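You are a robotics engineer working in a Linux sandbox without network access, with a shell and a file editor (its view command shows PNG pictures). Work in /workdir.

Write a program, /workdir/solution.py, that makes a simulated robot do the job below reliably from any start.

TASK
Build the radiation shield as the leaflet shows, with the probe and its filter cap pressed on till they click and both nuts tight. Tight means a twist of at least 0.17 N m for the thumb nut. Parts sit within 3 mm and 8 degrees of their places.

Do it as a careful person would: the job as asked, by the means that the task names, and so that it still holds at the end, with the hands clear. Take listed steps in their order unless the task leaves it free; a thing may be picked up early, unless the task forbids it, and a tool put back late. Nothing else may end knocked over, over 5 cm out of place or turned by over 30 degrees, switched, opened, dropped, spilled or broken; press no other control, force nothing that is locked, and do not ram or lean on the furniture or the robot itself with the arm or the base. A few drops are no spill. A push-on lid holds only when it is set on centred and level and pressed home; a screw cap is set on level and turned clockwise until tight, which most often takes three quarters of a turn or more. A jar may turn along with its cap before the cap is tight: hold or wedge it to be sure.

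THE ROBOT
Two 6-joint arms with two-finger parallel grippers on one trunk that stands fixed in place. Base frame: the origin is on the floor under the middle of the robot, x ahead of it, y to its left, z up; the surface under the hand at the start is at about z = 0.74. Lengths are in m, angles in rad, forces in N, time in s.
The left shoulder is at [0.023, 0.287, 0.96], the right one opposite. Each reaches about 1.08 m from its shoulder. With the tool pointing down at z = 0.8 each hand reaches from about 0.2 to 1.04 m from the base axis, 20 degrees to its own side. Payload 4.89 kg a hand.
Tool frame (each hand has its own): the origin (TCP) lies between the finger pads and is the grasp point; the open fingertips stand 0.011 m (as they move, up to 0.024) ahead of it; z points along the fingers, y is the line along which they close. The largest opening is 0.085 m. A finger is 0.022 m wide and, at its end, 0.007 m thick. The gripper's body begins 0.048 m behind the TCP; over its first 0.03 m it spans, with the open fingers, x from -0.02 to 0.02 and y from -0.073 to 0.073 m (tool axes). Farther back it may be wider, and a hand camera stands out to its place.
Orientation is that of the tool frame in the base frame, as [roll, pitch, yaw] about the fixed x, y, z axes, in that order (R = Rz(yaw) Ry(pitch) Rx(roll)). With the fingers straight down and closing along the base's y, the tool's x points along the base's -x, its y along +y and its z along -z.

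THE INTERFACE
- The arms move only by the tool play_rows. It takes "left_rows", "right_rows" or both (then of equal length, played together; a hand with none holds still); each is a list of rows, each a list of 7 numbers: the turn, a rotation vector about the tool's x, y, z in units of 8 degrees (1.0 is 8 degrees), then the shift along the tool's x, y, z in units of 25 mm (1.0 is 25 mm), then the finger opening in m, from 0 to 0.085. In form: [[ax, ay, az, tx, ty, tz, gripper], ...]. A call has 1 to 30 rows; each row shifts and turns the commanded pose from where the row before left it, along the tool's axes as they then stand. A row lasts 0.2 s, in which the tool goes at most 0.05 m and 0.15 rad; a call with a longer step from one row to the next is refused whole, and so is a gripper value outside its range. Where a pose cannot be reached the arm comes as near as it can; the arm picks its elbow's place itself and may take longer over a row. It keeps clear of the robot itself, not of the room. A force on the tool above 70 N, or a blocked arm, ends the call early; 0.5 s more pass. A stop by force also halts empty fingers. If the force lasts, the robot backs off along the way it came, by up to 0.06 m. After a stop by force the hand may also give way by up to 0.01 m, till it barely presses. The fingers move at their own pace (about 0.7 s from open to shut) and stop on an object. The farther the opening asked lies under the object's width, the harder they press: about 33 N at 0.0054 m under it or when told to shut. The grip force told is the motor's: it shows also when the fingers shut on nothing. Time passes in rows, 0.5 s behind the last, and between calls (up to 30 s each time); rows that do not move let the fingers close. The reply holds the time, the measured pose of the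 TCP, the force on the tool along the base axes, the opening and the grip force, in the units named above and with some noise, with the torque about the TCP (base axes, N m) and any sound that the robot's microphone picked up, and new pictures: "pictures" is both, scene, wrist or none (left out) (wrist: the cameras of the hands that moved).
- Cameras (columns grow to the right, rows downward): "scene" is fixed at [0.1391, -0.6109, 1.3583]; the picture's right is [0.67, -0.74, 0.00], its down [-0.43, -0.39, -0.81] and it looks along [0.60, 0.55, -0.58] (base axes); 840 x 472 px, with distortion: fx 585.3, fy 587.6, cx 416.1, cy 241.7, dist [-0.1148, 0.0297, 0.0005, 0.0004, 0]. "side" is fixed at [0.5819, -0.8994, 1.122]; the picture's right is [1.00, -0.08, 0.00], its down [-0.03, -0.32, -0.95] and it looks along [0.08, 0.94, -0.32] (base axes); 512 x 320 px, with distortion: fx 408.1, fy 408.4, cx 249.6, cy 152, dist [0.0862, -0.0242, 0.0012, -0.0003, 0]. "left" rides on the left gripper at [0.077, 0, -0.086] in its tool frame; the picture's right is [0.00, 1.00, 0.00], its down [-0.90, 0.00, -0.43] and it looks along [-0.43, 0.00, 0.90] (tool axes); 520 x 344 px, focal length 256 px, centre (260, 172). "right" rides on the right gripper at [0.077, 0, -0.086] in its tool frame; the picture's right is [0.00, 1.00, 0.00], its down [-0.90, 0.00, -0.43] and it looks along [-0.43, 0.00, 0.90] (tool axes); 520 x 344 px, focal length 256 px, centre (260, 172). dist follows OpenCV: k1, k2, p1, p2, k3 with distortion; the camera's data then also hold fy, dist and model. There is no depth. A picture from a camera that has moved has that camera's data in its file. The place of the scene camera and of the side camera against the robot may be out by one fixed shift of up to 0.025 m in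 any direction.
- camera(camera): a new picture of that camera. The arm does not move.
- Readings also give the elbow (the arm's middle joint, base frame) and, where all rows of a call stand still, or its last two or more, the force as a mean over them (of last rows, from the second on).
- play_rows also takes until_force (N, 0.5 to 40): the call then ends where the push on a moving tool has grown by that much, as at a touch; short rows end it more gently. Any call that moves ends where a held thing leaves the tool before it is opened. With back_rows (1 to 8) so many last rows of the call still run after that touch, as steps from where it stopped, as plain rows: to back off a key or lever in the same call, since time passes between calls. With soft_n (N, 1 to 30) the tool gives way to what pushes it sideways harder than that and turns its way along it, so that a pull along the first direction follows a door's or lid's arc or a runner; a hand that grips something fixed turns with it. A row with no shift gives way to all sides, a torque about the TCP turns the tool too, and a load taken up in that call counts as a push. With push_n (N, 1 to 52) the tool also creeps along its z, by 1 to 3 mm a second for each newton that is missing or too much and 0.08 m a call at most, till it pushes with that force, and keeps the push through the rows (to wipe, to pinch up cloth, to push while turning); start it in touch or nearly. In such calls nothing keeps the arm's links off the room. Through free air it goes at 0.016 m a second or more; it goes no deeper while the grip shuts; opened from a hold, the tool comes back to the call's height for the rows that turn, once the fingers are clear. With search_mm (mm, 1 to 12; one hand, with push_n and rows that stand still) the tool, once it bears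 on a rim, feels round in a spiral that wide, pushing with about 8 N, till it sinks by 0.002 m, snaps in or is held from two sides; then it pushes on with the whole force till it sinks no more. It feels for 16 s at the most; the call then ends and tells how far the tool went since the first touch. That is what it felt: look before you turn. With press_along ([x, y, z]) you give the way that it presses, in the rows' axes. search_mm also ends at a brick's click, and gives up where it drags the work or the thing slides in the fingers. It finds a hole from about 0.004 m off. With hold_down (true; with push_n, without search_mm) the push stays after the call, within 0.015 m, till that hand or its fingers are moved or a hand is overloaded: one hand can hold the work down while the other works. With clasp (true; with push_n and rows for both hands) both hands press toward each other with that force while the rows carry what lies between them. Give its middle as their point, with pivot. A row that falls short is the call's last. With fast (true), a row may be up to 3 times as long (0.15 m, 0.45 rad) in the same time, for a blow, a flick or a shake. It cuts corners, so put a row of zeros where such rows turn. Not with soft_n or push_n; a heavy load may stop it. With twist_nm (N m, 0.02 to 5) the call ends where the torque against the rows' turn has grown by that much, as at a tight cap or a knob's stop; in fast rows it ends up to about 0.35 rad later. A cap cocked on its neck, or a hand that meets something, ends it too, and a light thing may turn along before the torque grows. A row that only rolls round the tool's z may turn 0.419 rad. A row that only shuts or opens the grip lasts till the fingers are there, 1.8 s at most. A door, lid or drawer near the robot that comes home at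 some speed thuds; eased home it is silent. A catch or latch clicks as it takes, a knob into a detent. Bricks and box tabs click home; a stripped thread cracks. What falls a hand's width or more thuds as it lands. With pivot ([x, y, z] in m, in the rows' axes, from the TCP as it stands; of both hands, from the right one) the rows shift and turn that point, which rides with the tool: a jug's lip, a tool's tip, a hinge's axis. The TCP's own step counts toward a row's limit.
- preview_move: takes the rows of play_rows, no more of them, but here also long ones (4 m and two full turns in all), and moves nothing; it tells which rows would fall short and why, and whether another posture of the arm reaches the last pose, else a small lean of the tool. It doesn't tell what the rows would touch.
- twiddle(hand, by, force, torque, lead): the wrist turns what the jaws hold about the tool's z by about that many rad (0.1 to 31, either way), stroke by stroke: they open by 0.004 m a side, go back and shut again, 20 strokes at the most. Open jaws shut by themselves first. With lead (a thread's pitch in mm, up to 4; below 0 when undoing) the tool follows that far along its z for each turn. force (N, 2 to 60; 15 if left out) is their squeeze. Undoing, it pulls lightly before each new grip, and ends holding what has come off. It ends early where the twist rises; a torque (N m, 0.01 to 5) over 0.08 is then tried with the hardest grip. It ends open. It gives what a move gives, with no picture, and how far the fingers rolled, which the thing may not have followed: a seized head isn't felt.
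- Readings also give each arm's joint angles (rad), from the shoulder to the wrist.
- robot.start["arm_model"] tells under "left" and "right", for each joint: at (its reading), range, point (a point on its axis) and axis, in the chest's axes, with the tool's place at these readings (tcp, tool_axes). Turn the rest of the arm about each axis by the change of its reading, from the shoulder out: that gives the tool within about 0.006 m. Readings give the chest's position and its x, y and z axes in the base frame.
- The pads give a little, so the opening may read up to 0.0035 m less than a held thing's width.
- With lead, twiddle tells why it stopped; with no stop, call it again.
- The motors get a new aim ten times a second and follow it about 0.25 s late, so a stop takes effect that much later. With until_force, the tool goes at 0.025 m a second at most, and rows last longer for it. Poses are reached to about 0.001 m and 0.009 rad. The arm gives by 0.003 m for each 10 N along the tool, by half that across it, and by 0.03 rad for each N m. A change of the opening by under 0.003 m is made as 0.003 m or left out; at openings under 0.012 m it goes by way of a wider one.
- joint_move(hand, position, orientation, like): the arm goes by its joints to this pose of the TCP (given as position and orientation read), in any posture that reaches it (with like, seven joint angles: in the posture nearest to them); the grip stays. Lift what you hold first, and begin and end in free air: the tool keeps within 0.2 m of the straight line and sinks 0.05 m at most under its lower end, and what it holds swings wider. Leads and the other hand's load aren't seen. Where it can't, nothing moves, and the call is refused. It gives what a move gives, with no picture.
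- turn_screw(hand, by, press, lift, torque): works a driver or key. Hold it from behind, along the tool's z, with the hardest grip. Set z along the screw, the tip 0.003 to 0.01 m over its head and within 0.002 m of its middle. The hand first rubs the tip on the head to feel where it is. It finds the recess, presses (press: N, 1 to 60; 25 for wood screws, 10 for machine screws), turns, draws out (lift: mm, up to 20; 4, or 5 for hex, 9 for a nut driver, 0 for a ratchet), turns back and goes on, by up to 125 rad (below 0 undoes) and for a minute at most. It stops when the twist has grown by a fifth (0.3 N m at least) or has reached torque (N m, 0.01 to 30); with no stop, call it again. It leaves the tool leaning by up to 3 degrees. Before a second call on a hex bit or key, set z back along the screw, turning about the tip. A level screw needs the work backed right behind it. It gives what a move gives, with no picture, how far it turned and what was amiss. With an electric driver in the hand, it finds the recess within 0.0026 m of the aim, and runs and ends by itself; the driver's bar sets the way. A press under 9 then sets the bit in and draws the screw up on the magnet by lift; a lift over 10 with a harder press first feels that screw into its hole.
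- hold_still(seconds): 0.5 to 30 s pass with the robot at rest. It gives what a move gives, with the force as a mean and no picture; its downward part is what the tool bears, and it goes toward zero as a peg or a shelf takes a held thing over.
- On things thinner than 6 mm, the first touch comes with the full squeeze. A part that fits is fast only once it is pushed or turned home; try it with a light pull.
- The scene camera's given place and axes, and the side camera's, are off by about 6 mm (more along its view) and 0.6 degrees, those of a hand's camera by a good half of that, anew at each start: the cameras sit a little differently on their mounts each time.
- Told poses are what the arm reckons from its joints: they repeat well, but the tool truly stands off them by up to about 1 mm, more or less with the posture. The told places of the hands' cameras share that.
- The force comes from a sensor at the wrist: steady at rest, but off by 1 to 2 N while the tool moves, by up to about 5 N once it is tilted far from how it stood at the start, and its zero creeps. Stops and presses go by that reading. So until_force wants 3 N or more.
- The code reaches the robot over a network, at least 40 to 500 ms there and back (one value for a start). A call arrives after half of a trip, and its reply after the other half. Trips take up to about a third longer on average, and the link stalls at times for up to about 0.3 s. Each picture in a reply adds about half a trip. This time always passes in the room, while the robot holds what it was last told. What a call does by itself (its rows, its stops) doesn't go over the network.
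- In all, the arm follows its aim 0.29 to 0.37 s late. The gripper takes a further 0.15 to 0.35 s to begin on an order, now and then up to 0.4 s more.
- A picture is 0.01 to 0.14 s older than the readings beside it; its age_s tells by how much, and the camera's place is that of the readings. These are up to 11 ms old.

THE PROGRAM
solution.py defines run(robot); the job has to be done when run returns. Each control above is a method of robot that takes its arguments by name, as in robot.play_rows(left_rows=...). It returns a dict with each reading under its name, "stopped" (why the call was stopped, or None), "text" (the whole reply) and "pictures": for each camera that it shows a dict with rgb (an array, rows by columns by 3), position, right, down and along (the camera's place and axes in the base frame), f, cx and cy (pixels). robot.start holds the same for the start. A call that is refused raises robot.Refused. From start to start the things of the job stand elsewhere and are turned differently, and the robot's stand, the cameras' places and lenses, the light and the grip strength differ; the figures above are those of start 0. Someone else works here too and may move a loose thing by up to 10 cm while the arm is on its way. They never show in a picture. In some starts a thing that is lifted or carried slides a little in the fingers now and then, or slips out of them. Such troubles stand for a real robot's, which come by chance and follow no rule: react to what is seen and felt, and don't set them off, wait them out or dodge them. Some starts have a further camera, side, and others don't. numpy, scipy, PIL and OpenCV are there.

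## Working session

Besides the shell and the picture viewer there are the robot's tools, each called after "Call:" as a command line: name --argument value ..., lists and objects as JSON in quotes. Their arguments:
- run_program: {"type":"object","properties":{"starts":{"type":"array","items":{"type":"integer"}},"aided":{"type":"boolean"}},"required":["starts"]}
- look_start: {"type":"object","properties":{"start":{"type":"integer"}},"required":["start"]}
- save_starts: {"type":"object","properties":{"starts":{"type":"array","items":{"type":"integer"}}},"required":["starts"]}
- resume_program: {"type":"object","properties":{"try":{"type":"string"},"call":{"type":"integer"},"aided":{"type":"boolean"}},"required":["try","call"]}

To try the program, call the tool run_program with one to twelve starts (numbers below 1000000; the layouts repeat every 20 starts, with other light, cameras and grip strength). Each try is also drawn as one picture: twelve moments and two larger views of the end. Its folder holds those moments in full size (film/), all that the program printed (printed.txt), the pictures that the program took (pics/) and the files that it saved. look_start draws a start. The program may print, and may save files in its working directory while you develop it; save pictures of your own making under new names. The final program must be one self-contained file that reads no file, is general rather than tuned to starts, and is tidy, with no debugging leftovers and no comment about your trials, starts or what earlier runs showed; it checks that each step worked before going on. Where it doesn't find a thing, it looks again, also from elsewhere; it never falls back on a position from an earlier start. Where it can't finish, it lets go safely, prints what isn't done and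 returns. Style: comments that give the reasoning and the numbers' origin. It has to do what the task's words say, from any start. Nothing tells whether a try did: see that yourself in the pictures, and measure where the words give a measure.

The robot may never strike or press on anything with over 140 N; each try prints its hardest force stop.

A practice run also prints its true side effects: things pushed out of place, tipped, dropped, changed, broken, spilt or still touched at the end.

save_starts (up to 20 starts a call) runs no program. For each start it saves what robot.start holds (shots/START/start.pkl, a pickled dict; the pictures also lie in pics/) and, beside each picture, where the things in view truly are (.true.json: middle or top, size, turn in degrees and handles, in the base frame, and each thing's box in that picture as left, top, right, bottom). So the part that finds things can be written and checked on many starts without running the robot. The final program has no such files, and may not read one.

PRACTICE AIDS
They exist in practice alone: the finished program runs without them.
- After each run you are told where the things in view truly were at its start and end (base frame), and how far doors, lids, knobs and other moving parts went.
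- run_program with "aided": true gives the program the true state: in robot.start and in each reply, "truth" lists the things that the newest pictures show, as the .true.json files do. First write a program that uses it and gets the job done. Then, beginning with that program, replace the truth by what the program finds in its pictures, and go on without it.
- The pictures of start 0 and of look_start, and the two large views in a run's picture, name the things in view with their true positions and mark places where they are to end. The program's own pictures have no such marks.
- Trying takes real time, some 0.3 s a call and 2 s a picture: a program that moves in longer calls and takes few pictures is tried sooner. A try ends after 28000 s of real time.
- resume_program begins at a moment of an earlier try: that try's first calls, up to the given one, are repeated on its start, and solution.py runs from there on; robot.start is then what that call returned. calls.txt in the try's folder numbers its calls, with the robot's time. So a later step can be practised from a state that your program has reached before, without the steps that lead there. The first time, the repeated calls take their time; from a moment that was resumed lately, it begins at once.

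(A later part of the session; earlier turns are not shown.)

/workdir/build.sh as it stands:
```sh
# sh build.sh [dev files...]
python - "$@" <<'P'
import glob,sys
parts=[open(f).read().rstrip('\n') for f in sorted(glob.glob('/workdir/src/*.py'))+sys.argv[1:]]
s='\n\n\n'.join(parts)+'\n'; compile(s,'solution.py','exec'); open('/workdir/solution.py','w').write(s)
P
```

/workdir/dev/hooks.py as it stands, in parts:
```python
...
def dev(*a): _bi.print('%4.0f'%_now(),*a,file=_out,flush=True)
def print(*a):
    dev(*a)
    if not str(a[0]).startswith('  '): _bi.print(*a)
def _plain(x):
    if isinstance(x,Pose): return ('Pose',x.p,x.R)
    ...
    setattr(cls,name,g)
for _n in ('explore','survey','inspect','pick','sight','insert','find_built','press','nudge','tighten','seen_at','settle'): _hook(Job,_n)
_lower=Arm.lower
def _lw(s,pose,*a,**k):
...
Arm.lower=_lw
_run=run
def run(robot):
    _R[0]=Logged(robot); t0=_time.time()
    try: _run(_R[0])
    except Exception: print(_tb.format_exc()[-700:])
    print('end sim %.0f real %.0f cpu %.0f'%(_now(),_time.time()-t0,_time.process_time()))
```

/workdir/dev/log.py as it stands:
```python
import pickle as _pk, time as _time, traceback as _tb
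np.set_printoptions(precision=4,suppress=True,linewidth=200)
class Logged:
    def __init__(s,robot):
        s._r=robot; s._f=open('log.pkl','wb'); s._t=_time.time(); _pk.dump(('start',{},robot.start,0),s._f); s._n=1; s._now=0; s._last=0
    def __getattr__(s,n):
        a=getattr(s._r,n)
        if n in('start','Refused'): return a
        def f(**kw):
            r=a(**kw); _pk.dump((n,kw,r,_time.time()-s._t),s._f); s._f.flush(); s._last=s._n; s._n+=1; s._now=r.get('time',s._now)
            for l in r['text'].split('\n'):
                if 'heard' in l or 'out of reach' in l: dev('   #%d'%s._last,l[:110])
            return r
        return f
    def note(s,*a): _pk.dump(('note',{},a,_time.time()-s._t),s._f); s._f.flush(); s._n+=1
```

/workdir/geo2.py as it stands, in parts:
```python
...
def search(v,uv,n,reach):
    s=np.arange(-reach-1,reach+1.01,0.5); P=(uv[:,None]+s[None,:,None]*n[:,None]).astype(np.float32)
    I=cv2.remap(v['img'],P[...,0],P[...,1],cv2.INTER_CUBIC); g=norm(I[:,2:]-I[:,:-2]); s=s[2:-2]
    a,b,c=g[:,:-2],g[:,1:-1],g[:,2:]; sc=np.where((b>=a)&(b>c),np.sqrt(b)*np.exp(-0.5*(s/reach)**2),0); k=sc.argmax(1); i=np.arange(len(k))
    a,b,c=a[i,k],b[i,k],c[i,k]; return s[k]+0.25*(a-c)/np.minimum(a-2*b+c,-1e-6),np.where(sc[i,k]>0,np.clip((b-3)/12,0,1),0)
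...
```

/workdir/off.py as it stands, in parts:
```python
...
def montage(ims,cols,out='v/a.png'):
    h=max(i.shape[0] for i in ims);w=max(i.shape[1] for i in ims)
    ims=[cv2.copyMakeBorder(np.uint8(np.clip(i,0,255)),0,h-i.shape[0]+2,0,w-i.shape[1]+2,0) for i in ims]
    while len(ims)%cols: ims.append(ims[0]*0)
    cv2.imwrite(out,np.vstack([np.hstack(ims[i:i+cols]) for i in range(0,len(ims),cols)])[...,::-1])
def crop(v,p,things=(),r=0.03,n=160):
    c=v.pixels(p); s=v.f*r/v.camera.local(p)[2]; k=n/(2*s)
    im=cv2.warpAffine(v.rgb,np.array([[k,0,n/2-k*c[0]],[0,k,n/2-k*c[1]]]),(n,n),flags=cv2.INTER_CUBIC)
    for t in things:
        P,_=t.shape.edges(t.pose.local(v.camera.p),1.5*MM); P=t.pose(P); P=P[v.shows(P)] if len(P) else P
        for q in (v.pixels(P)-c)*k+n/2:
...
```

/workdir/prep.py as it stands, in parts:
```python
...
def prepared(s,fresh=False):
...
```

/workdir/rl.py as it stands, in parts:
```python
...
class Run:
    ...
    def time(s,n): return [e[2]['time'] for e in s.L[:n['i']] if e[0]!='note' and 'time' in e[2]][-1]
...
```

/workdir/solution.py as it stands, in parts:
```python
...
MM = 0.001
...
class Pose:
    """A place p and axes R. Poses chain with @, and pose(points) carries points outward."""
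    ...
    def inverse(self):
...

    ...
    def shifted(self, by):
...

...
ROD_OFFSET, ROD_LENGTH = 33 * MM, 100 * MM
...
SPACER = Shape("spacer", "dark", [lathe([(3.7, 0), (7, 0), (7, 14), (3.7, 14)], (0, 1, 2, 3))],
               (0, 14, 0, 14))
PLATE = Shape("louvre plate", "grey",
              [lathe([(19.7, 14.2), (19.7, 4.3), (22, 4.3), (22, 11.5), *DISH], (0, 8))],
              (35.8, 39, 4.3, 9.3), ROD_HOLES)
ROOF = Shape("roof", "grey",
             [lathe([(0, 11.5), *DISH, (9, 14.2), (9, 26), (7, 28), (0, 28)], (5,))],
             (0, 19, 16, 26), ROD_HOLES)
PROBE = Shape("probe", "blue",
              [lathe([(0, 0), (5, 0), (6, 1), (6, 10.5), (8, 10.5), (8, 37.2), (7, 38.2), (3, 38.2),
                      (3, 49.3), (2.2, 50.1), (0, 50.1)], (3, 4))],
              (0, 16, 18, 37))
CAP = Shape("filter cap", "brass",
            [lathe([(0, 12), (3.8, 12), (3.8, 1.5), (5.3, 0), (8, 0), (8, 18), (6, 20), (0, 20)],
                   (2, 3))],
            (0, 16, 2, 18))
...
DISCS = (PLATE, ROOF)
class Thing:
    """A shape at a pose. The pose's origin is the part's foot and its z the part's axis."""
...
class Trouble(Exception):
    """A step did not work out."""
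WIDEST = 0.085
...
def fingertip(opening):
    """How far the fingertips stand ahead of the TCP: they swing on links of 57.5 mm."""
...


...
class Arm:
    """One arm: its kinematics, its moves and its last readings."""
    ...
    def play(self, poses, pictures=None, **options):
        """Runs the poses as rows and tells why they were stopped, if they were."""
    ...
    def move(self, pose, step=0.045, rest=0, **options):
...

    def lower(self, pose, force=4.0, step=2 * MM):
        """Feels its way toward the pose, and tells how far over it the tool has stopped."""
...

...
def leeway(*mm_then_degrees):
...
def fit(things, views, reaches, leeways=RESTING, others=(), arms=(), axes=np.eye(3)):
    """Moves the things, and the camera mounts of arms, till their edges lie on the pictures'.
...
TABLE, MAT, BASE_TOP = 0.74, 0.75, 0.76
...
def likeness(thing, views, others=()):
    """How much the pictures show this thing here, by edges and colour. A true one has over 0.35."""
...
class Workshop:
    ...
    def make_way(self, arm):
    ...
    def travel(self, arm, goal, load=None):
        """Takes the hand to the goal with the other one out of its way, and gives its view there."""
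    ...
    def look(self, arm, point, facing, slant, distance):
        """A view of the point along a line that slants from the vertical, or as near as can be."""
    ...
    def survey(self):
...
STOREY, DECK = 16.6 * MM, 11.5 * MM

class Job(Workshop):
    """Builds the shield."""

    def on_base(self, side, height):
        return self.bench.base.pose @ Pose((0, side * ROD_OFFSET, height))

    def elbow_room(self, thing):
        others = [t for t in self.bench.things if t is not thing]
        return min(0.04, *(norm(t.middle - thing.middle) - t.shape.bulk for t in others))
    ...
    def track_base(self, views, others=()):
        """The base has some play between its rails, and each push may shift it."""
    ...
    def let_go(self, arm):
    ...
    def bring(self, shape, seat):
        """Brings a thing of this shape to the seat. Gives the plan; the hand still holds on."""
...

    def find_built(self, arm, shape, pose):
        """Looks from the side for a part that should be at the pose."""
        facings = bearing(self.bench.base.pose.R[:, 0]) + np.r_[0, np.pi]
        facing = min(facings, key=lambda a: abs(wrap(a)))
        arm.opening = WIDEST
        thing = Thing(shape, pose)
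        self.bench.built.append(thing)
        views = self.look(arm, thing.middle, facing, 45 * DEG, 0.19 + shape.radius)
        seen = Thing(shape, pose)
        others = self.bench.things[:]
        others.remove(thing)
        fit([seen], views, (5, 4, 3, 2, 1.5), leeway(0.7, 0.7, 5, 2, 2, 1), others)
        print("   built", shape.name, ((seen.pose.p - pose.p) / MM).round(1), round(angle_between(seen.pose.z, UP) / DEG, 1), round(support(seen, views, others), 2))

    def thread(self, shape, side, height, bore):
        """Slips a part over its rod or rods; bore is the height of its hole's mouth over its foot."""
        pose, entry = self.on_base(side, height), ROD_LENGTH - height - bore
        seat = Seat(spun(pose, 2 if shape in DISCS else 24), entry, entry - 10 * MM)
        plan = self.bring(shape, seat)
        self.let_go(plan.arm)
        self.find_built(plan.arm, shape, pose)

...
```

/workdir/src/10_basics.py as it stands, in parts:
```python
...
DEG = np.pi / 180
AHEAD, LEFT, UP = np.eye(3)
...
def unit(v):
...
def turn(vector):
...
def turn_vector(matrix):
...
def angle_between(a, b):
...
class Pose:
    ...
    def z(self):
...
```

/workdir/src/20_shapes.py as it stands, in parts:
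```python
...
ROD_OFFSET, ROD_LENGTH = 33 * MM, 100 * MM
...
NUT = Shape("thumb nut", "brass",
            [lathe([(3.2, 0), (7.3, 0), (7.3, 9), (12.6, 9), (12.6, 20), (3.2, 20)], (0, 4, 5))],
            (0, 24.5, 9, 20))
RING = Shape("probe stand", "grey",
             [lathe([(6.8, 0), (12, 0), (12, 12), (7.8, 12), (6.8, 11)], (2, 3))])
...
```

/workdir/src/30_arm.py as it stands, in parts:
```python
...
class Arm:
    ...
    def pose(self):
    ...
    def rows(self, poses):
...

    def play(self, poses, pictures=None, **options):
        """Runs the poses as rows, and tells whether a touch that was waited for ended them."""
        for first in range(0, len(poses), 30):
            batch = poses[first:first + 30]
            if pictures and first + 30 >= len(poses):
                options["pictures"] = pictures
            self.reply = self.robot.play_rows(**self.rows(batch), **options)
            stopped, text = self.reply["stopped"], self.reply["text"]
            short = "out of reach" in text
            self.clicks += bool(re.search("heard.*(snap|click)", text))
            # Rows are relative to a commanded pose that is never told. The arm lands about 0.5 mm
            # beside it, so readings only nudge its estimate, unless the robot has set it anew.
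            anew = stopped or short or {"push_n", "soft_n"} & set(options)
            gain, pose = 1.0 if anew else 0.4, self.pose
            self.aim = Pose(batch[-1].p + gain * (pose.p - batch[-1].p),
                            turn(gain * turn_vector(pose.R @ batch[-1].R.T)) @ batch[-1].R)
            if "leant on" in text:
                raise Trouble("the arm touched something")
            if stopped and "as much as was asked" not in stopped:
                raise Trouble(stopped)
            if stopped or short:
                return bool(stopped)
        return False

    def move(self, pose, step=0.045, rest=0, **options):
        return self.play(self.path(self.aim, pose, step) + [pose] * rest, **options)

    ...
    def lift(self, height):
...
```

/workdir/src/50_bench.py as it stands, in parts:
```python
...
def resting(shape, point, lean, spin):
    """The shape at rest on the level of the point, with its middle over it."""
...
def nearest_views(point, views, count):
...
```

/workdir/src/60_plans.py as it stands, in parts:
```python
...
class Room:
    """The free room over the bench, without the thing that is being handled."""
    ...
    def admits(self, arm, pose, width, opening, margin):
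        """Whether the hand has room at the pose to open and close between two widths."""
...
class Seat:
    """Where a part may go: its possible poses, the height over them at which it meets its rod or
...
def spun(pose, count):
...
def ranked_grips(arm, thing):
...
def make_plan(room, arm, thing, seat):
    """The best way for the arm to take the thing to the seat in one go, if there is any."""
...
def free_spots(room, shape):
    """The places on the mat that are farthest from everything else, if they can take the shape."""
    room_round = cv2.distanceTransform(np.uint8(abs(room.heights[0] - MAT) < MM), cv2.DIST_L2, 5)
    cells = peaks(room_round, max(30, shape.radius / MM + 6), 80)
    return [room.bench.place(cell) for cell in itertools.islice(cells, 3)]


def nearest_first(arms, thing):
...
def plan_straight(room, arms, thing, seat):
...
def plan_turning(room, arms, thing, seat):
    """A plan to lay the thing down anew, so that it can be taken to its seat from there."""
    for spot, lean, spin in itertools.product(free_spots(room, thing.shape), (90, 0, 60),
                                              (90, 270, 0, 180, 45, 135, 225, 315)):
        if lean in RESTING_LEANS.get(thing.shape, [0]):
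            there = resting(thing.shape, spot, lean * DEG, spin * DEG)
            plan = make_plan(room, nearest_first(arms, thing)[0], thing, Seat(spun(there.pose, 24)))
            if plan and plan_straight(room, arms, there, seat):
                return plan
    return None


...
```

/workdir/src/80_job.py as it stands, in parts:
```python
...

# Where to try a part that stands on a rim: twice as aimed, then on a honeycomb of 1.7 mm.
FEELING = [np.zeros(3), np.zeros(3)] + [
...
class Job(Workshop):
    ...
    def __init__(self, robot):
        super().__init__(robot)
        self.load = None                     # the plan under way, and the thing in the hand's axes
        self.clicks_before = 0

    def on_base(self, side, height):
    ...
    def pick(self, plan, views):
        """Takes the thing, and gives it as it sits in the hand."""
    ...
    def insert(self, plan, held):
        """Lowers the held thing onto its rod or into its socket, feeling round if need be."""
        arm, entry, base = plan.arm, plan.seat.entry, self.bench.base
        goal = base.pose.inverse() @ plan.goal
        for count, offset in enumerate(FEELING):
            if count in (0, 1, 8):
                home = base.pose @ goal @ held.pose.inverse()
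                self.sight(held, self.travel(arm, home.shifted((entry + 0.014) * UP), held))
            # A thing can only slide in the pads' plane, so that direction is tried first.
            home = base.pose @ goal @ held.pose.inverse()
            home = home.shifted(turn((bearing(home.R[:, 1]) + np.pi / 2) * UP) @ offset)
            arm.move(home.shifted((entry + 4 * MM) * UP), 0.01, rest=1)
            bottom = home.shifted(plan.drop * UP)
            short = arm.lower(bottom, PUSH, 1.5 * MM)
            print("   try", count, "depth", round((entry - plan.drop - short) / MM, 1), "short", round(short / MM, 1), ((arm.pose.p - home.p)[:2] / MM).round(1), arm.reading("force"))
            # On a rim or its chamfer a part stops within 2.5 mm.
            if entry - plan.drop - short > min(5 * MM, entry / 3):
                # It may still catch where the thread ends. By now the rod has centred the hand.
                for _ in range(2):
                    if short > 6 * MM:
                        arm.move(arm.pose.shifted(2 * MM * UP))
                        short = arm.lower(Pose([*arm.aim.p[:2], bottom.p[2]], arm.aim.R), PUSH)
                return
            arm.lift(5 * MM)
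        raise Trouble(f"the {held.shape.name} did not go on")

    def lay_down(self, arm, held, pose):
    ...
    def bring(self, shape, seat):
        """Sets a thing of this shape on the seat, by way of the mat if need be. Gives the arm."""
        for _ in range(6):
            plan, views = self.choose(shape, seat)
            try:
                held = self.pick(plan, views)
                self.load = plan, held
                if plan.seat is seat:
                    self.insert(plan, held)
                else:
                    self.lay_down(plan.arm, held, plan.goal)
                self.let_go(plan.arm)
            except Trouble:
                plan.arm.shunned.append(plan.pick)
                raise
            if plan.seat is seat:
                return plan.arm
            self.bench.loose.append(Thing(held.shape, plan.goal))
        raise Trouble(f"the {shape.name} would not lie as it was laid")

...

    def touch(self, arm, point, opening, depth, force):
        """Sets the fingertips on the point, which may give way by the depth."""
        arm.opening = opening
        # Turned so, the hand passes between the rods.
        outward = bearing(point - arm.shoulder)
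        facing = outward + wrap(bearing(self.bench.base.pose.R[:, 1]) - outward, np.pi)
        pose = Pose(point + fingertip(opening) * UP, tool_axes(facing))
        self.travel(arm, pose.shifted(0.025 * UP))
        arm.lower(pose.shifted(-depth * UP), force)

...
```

```bash
cd /workdir && cat > t1.py <<'E'
exec(open('prep.py').read())
J,V,B=prepared(18)
n=[t for t in B.loose if t.shape is NUT]; print([(t.middle,t.pose.z) for t in n])
n=min(n,key=lambda t:t.pose.z[2]); B.loose=[t for t in B.loose if t.shape is RING]
room=Room(B); sp=free_spots(room,NUT); print(sp,B.base.pose.p)
th=resting(NUT,sp[0],np.pi,0); seat=Seat(spun(J.on_base(1,ROD_LENGTH-.011),24),.011)
for spot in sp[:2]:
  for lean in(90,60):
    for spin in (90,270,0,180):
        t0=time.time(); there=resting(NUT,spot,lean*DEG,spin*DEG); arm=nearest_first(J.arms,th)[0]
        p=make_plan(room,arm,th,Seat(spun(there.pose,24))); t1=time.time(); q=plan_straight(room,J.arms,there,seat)
        print(lean,spin,p and p.pick.z,q and q.pick.z,'%.1f %.1f'%(t1-t0,time.time()-t1))
ok=collections.Counter(round(angle_between(o[1].z,-UP)/DEG) for o in ranked_grips(arm,th) if room.admits(arm,*o[1:])); print(ok)
montage([crop(v,n.middle,[n],.05,250) for v in nearest_views(n.middle,V,4)],4)
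E
python t1.py
```

```text
[(array([ 0.72, -0.29,  0.75]), array([ 0., -0., -1.])), (array([ 0.45, -0.42,  0.76]), array([0., 0., 1.]))]
[array([0.5 , 0.16, 0.75]), array([ 0.47, -0.24,  0.75]), array([0.57, 0.12, 0.75])] [ 0.55 -0.06  0.76]
90 90 None [-0.   -0.26 -0.97] 4.9 0.1
90 270 None [ 0.    0.26 -0.97] 3.9 0.1
90 0 None [-0.26  0.   -0.97] 4.0 0.1
90 180 None [ 0.26 -0.   -0.97] 4.0 0.1
60 90 None [ 0.  0. -1.] 0.9 0.1
60 270 None [ 0.  0. -1.] 0.9 0.1
60 0 None [ 0.  0. -1.] 0.9 0.1
60 180 None [ 0.  0. -1.] 0.9 0.1
90 90 None [-0.   -0.26 -0.97] 0.1 0.1
90 270 None [ 0.    0.26 -0.97] 4.0 0.1
90 0 None [-0.26  0.   -0.97] 3.7 0.1
90 180 None [ 0.26 -0.   -0.97] 2.7 0.1
60 90 None [ 0.  0. -1.] 0.1 0.1
60 270 None [ 0.  0. -1.] 0.9 0.1
60 0 None [ 0.  0. -1.] 0.9 0.1
60 180 None [ 0.  0. -1.] 0.1 0.1
Counter({0: 1725, 15: 1104, 25: 540, 35: 264, 45: 123})
```

View /workdir/v/a.png

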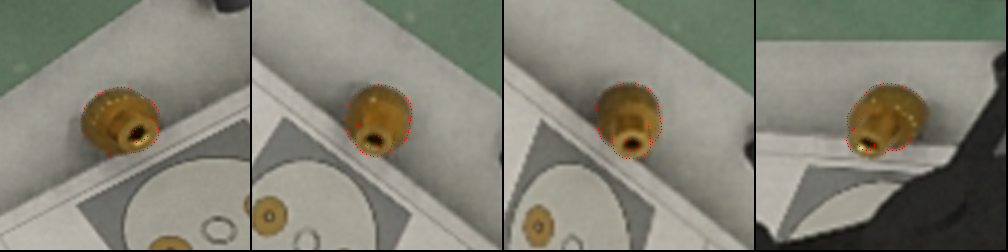

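```bash
cd /workdir && cat > ed.py <<'E'
def sub(f,a,b):
    import glob
    f=glob.glob('/workdir/src/%s*'%f)[0] if f[0].isdigit() else f
    s=open(f).read(); assert s.count(a)==1,(f,a,s.count(a)); open(f,'w').write(s.replace(a,b))
def between(f,a,b,new):
    import glob
    f=glob.glob('/workdir/src/%s*'%f)[0] if f[0].isdigit() else f
    s=open(f).read(); i=s.index(a); j=s.index(b,i) if b else len(s); open(f,'w').write(s[:i]+new+s[j:])
E
python - <<'E'
from ed import *
sub('60','''            plan = make_plan(room, nearest_first(arms, thing)[0], thing, Seat(spun(there.pose, 24)))
''','''            rest = Seat(spun(there.pose, 24), slide=5 * MM)
            plan = make_plan(room, nearest_first(arms, thing)[0], thing, rest)
''')
sub('60','itertools.islice(cells, 3)','itertools.islice(cells, 4)')
sub('80','''        self.clicks_before = 0
''','''        self.placer = None                   # the arm that has set on the part of the present step
''')
sub('80','''        goal = base.pose.inverse() @ plan.goal
''','''        goal, arm.clicks = base.pose.inverse() @ plan.goal, 0
''')
sub('80','self.lay_down(plan.arm, held, plan.goal)','self.lay_down(plan.arm, held, plan.goal.shifted(plan.drop * UP))')
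sub('80','''class Job(Workshop):''','''# A step of the leaflet: the part, the side of its rod (0 for the centre), and the heights of its
# foot over the base plate when it is home, when it meets its rod or socket, and when it has gone as
# far as it goes by itself. The hand may let it go by slide before that.
Step = collections.namedtuple("Step", "name shape side home meets rests slide")


def leaflet_steps():
    yield Step("the probe", PROBE, 0, 1.5 * MM, 12 * MM, 4 * MM, 0)
    yield Step("the filter cap", CAP, 0, 40.5 * MM, 51.6 * MM, 40.5 * MM, 5 * MM)
    for storey in range(5):
        floor, name = storey * STOREY, f"louvre plate {storey + 1}" if storey < 4 else "the roof"
        for side, hand in ((-1, "right"), (1, "left")):
            yield Step(f"the {hand} spacer under {name}", SPACER, side, floor, ROD_LENGTH, floor,
                       ROD_LENGTH - 0.01 - floor)
        deck = floor + SPACER.height
        yield Step(name, PLATE if storey < 4 else ROOF, 0, deck - DECK, ROD_LENGTH - DECK,
                   deck - DECK, ROD_LENGTH - 0.01 - deck)
    for side, hand in ((-1, "right"), (1, "left")):
        yield Step(f"the {hand} thumb nut", NUT, side, 5 * STOREY, ROD_LENGTH, 89 * MM, 0)


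class Job(Workshop):''')
between('80','    def find_built','    def touch','''    def find_built(self, step, part):
        """Looks from two sides for the part, from its home up. Tells whether it is home."""
        bench, arm = self.bench, self.placer
        arm.opening = WIDEST
        middle = self.on_base(step.side, step.home + step.shape.height / 2).p
        views = [view for facing in (-35 * DEG, 35 * DEG)
                 for view in self.look(arm, middle, facing, 45 * DEG, 0.19 + step.shape.radius)]
        if not views:
            raise Trouble(f"the {step.shape.name} cannot be seen")
        part.pose = self.on_base(step.side, step.rests)
        self.track_base(views)
        others = [thing for thing in bench.things if thing is not part]
        guesses = [Thing(step.shape, self.on_base(step.side, height))
                   for height in np.arange(step.home, step.meets + 3 * MM, 5 * MM)]
        fit(guesses, views, (4, 3, 2, 1.5), leeway(1, 1, 4, 3, 3, 1), others)
        scores = [likeness(guess, views, others) for guess in guesses]
        part.pose = guesses[np.argmax(scores)].pose
        print("   built", step.shape.name, ((part.pose.p - self.on_base(step.side, step.home).p) / MM).round(1), round(angle_between(part.pose.z, UP) / DEG, 1), np.round(scores, 2)[:3], np.round(max(scores[3:] + [0]), 2), len(views))
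        if max(scores) < 0.25:
            bench.built.remove(part)
            self.placer = None
            raise Trouble(f"the {step.shape.name} is not where it was let go")
        return (part.pose.p[2] < BASE_TOP + step.home + 3.5 * MM
                and angle_between(part.pose.z, UP) < 6 * DEG)

''')
between('80','    def thread','','''    def tap(self, part):
        """Frees a part that has jammed on its way down, by a tap on its high side."""
        aside = ROD_OFFSET * (part.shape in DISCS)
        spots = part.pose([(x, 0, SPACER.height) for x in (-aside, aside)])
        self.touch(self.placer, max(spots, key=lambda spot: spot[2]), 9 * MM, 6 * MM, PUSH)

    def press(self, part):
        """Presses the probe by its shoulder, or the cap by its top, harder till it clicks."""
        arm = self.placer
        height, opening = (38 * MM, 9.5 * MM) if part.shape is PROBE else (CAP.height, 0)
        self.touch(arm, part.pose(height * UP), opening, 3 * MM, 4)
        # Push fits take 45 N at the most: what bears more without a click was home before.
        for force in (15, 25, 35, 45, 52):
            arm.play([arm.aim] * 8, push_n=force)
            if arm.clicks:
                break

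    def tighten(self, step):
        """Runs the nut down its six turns of thread, till it bears on the roof."""
        arm = self.placer
        arm.opening = 34 * MM
        # The fingertips circle just over the roof's knob, and are set back up as they follow down.
        knob = step.home - PLATE.height + ROOF.height
        lowest = self.on_base(step.side, knob + 1.5 * MM + fingertip(2 * NUT.radius)).p
        start = arm.rolled(lowest + 2 * MM * UP, -UP, 0)
        self.travel(arm, start.shifted(0.03 * UP))
        arm.lower(start)
        rolled, stops = 0, 0
        for _ in range(8):
            arm.reply = self.robot.twiddle(hand=arm.side, by=12, torque=TIGHT, lead=1)
            arm.aim, arm.opening = arm.pose, arm.width
            rolled += arm.reply["fingers rolled"]
            stops = stops + 1 if "twist" in (arm.reply["stopped"] or "") else 0
            print("   tw", arm.reply["stopped"], arm.reply["fingers rolled"], ((arm.pose.p - lowest) / MM).round(1))
            # An early stop may be a finger that has met something, and has to repeat itself.
            if stops > (rolled < 30):
                return
            arm.move(Pose(start.p, arm.aim.R))
        raise Trouble("the thumb nut did not get tight")

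    def mount(self, step):
        """Does one step of the leaflet, or what is left of it after a trouble."""
        if self.placer is None:
            poses = spun(self.on_base(step.side, step.rests), 2 if step.shape in DISCS else 24)
            self.placer = self.bring(step.shape, Seat(poses, step.meets - step.rests, step.slide))
            # Till it has been seen, the hands keep clear of the highest place where it may be.
            self.bench.built.append(Thing(step.shape, self.on_base(step.side, step.meets)))
        part, fastened = self.bench.built[-1], step.shape not in (PROBE, CAP, NUT)
        for _ in range(4):
            if self.find_built(step, part) and fastened:
                self.placer = None
                return
            if step.shape is NUT:
                self.tighten(step)
            elif step.shape in (PROBE, CAP):
                self.press(part)
            else:
                self.tap(part)
            self.placer.lift(0.03)
            fastened = True
        raise Trouble(f"the {step.shape.name} does not go home")

    def put_back(self):
        """Lays what a hand still holds back where it was taken from."""
        if self.load:
            plan, held = self.load
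            if plan.arm.width > plan.width / 2:
                self.lay_down(plan.arm, held, plan.thing.pose)
            self.let_go(plan.arm)

    def recover(self):
        self.put_back()
        if self.bench and self.placer is None:
            self.survey()

    def retire(self):
        self.put_back()
        self.make_way(None)

    def attempt(self, name, action):
        """Tries the action till it works, and tells whether it did."""
        for count in range(6):
            try:
                if count:
                    self.recover()
                action()
                return True
            except (Trouble, self.robot.Refused) as trouble:
                print(f"Trouble with {name}: {trouble}.")
        return False


def run(robot):
    job, steps = Job(robot), list(leaflet_steps())
    if job.attempt("finding the kit", job.explore):
        while steps and job.attempt(steps[0].name, functools.partial(job.mount, steps[0])):
            steps.pop(0)
    job.attempt("clearing the hands", job.retire)
    if steps:
        print("Not done: " + ", ".join(step.name for step in steps) + ".")
    else:
        print("The shield is built.")
''')
sub('80','''# Where to try a part''','''# Half as much again as the 0.17 N m that is asked for.
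TIGHT = 0.26

# Where to try a part''')
sub('dev/log.py',"if 'heard' in l or 'out of reach' in l:","if 'heard' in l or 'out of reach' in l or 'leant' in l:")
sub('dev/log.py',"_bi.print(*a)\n","_bi.print(' '.join(map(str,a))[:120])\n")
between('dev/hooks.py','_lower=Arm.lower','_run=run','')
sub('dev/hooks.py',"except Exception: print(_tb.format_exc()[-700:])","except Exception: dev(_tb.format_exc()); _bi.print(_tb.format_exc()[-500:])")
sub('dev/hooks.py',"'press','nudge','tighten','seen_at','settle'","'press','tap','tighten','lay_down'")
E
sh build.sh dev/log.py dev/hooks.py; (timeout 500 python plantest.py q 14 15 16 17 19 > o1.txt 2>&1 &) ; timeout 500 python plantest.py q 18; sleep 60; cat o1.txt; python -m pyflakes solution.py 2>&1 | head
```

```text
18 18s robe r t14>74 az-90 x0 d3 g5 dr0 |  cap r t14>75 az-89 x-6 d2 g4 dr0 | acer r t-14>73 az14 x-3 d1 g4 dr10 | acer r t15>75 az-90 x3 d3 g5 dr10 |  nut*90 r t-45>45 az0 x-6 d0 g5 dr2 9s |  nut l t-14>75 az-30 x0 d3 g5 dr0
14 10s robe r t24>64 az90 x0 d1 g5 dr0 |  cap r t24>64 az90 x0 d1 g5 dr2 | acer r t-15>75 az0 x-3 d3 g5 dr13
15 18s robe r t25>64 az-90 x0 d1 g5 dr0 |  cap r t14>77 az-90 x0 d2 g5 dr5 | acer r t0>0 az17 x6 d5 g4 dr32 | acer r t0>0 az17 x6 d5 g4 dr32 | acer r t-25>24 az-120 x-6 d3 g4 dr8 3s | acer r t-34>34 az-120 x-6 d2 g5 dr0
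16 13s robe*90 r t0>0 az179 x0 d3 g5 dr0 | robe l t25>64 az-165 x0 d2 g5 dr0 |  cap r t14>74 az-90 x0 d3 g5 dr5 | acer r t-14>15 az-120 x-6 d4 g5 dr13 |  nut r t-15>14 az134 x0 d4 g5 dr0
python3.13: No module named pyflakesTraceback (most recent call last):
  File "<stdin>", line 170, in <module>
  File "/workdir/ed.py", line 4, in sub
    s=open(f).read(); assert s.count(a)==1,(f,a,s.count(a)); open(f,'w').write(s.replace(a,b))
                             ^^^^^^^^^^^^^
AssertionError: ('dev/log.py', '_bi.print(*a)\n', 0)
```

```bash
cd /workdir && cat o1.txt | tail -2; python - <<'E'
from ed import *
sub('dev/log.py',"_bi.print(*a)","_bi.print(' '.join(map(str,a))[:120])")
between('dev/hooks.py','_lower=Arm.lower','_run=run','')
sub('dev/hooks.py',"except Exception: print(_tb.format_exc()[-700:])","except Exception: dev(_tb.format_exc()); _bi.print(_tb.format_exc()[-500:])")
sub('dev/hooks.py',"'press','nudge','tighten','seen_at','settle'","'press','tap','tighten','lay_down'")
between('30','    def play','    def move','''    def play(self, poses, pictures=None, **options):
        """Runs the poses as rows, as far as the arm reaches or till a touch that is waited for."""
        for first in range(0, len(poses), 30):
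            batch = poses[first:first + 30]
            if pictures and first + 30 >= len(poses):
                options["pictures"] = pictures
            self.reply = self.robot.play_rows(**self.rows(batch), **options)
            stopped, text = self.reply["stopped"], self.reply["text"]
            touched, short = "on the row's line" in text, "out of reach" in text
            self.clicks += bool(re.search("heard.*(snap|click)", text))
            # Rows are relative to a commanded pose that is never told. The arm lands about 0.5 mm
            # beside it, so readings only nudge its estimate, unless the robot has set it anew.
            goal, pose = batch[-1], self.pose
            if touched:
                way = unit(goal.p - self.aim.p)
                self.aim = goal.shifted((pose.p - goal.p) @ way * way)
            else:
                gain = 1.0 if stopped or short or "push_n" in options else 0.4
                self.aim = Pose(goal.p + gain * (pose.p - goal.p),
                                turn(gain * turn_vector(pose.R @ goal.R.T)) @ goal.R)
            if stopped and not touched:
                raise Trouble(stopped.split(";")[0].split(": ")[-1])
            if short or touched:
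                return

''')
sub('80','''            arm.move(home.shifted((entry + 4 * MM) * UP), 0.01, rest=1)
''','''            for height in (6 * MM, 3 * MM):
                arm.move(home.shifted((entry + height) * UP), 0.01)
''')
sub('80','''            arm.lift(5 * MM)
''','''            arm.lift(9 * MM)
''')
sub('30','return self.play(self.path','self.play(self.path')
E
sh build.sh dev/log.py dev/hooks.py
```

```text
17 14s robe r t24>64 az89 x0 d2 g4 dr0 |  cap r t-25>64 az0 x0 d2 g5 dr2 | acer*90 r t0>0 az-88 x6 d3 g5 dr0 | acer l t14>75 az14 x3 d3 g5 dr13 | pacer NONE(1)
19 12s robe*90 r t0>0 az179 x0 d3 g5 dr0 | robe r t25>65 az89 x0 d2 g5 dr0 |  cap r t-25>64 az0 x0 d1 g5 dr2 | acer l t-15>74 az14 x-3 d3 g5 dr10
Traceback (most recent call last):
  File "<stdin>", line 2, in <module>
  File "/workdir/ed.py", line 4, in sub
    s=open(f).read(); assert s.count(a)==1,(f,a,s.count(a)); open(f,'w').write(s.replace(a,b))
                             ^^^^^^^^^^^^^
AssertionError: ('dev/log.py', '_bi.print(*a)', 0)
```

```bash
cd /workdir && tail -4 dev/log.py; echo ---; head -9 dev/hooks.py | cut -c1-80; python - <<'E'
from ed import *
sub('dev/hooks.py',"_bi.print(*a)","_bi.print(' '.join(map(str,a))[:120])")
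between('dev/hooks.py','_lower=Arm.lower','_run=run','')
sub('dev/hooks.py',"except Exception: print(_tb.format_exc()[-700:])","except Exception: dev(_tb.format_exc()); _bi.print(_tb.format_exc()[-500:])")
sub('dev/hooks.py',"'press','nudge','tighten','seen_at','settle'","'press','tap','tighten','lay_down'")
between('30','    def play','    def move','''    def play(self, poses, pictures=None, **options):
        """Runs the poses as rows, as far as the arm reaches or till a touch that is waited for."""
        for first in range(0, len(poses), 30):
            batch = poses[first:first + 30]
            if pictures and first + 30 >= len(poses):
                options["pictures"] = pictures
            self.reply = self.robot.play_rows(**self.rows(batch), **options)
            stopped, text = self.reply["stopped"], self.reply["text"]
            touched, short = "on the row's line" in text, "out of reach" in text
            self.clicks += bool(re.search("heard.*(snap|click)", text))
            # Rows are relative to a commanded pose that is never told. The arm lands about 0.5 mm
            # beside it, so readings only nudge its estimate, unless the robot has set it anew.
            goal, pose = batch[-1], self.pose
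            if touched:
                way = unit(goal.p - self.aim.p)
                self.aim = goal.shifted((pose.p - goal.p) @ way * way)
            else:
                gain = 1.0 if stopped or short or "push_n" in options else 0.4
                self.aim = Pose(goal.p + gain * (pose.p - goal.p),
                                turn(gain * turn_vector(pose.R @ goal.R.T)) @ goal.R)
            if stopped and not touched:
                raise Trouble(stopped.split(";")[0].split(": ")[-1])
            if short or touched:
                return

''')
sub('80','''            arm.move(home.shifted((entry + 4 * MM) * UP), 0.01, rest=1)
''','''            for height in (6 * MM, 3 * MM):
                arm.move(home.shifted((entry + height) * UP), 0.01)
''')
sub('80','''            arm.lift(5 * MM)
''','''            arm.lift(9 * MM)
''')
sub('30','return self.play(self.path','self.play(self.path')
E
sh build.sh dev/log.py dev/hooks.py
```

```text
                if 'heard' in l or 'out of reach' in l or 'leant' in l: dev('   #%d'%s._last,l[:110])
            return r
        return f
    def note(s,*a): _pk.dump(('note',{},a,_time.time()-s._t),s._f); s._f.flush(); s._n+=1
---
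import builtins as _bi
_out=open('dev.txt','w'); _R=[None]
def _now():
    return _R[0]._now if _R[0] else 0
def dev(*a): _bi.print('%4.0f'%_now(),*a,file=_out,flush=True)
def print(*a):
    dev(*a)
    if not str(a[0]).startswith('  '): _bi.print(*a)
def _plain(x):
```

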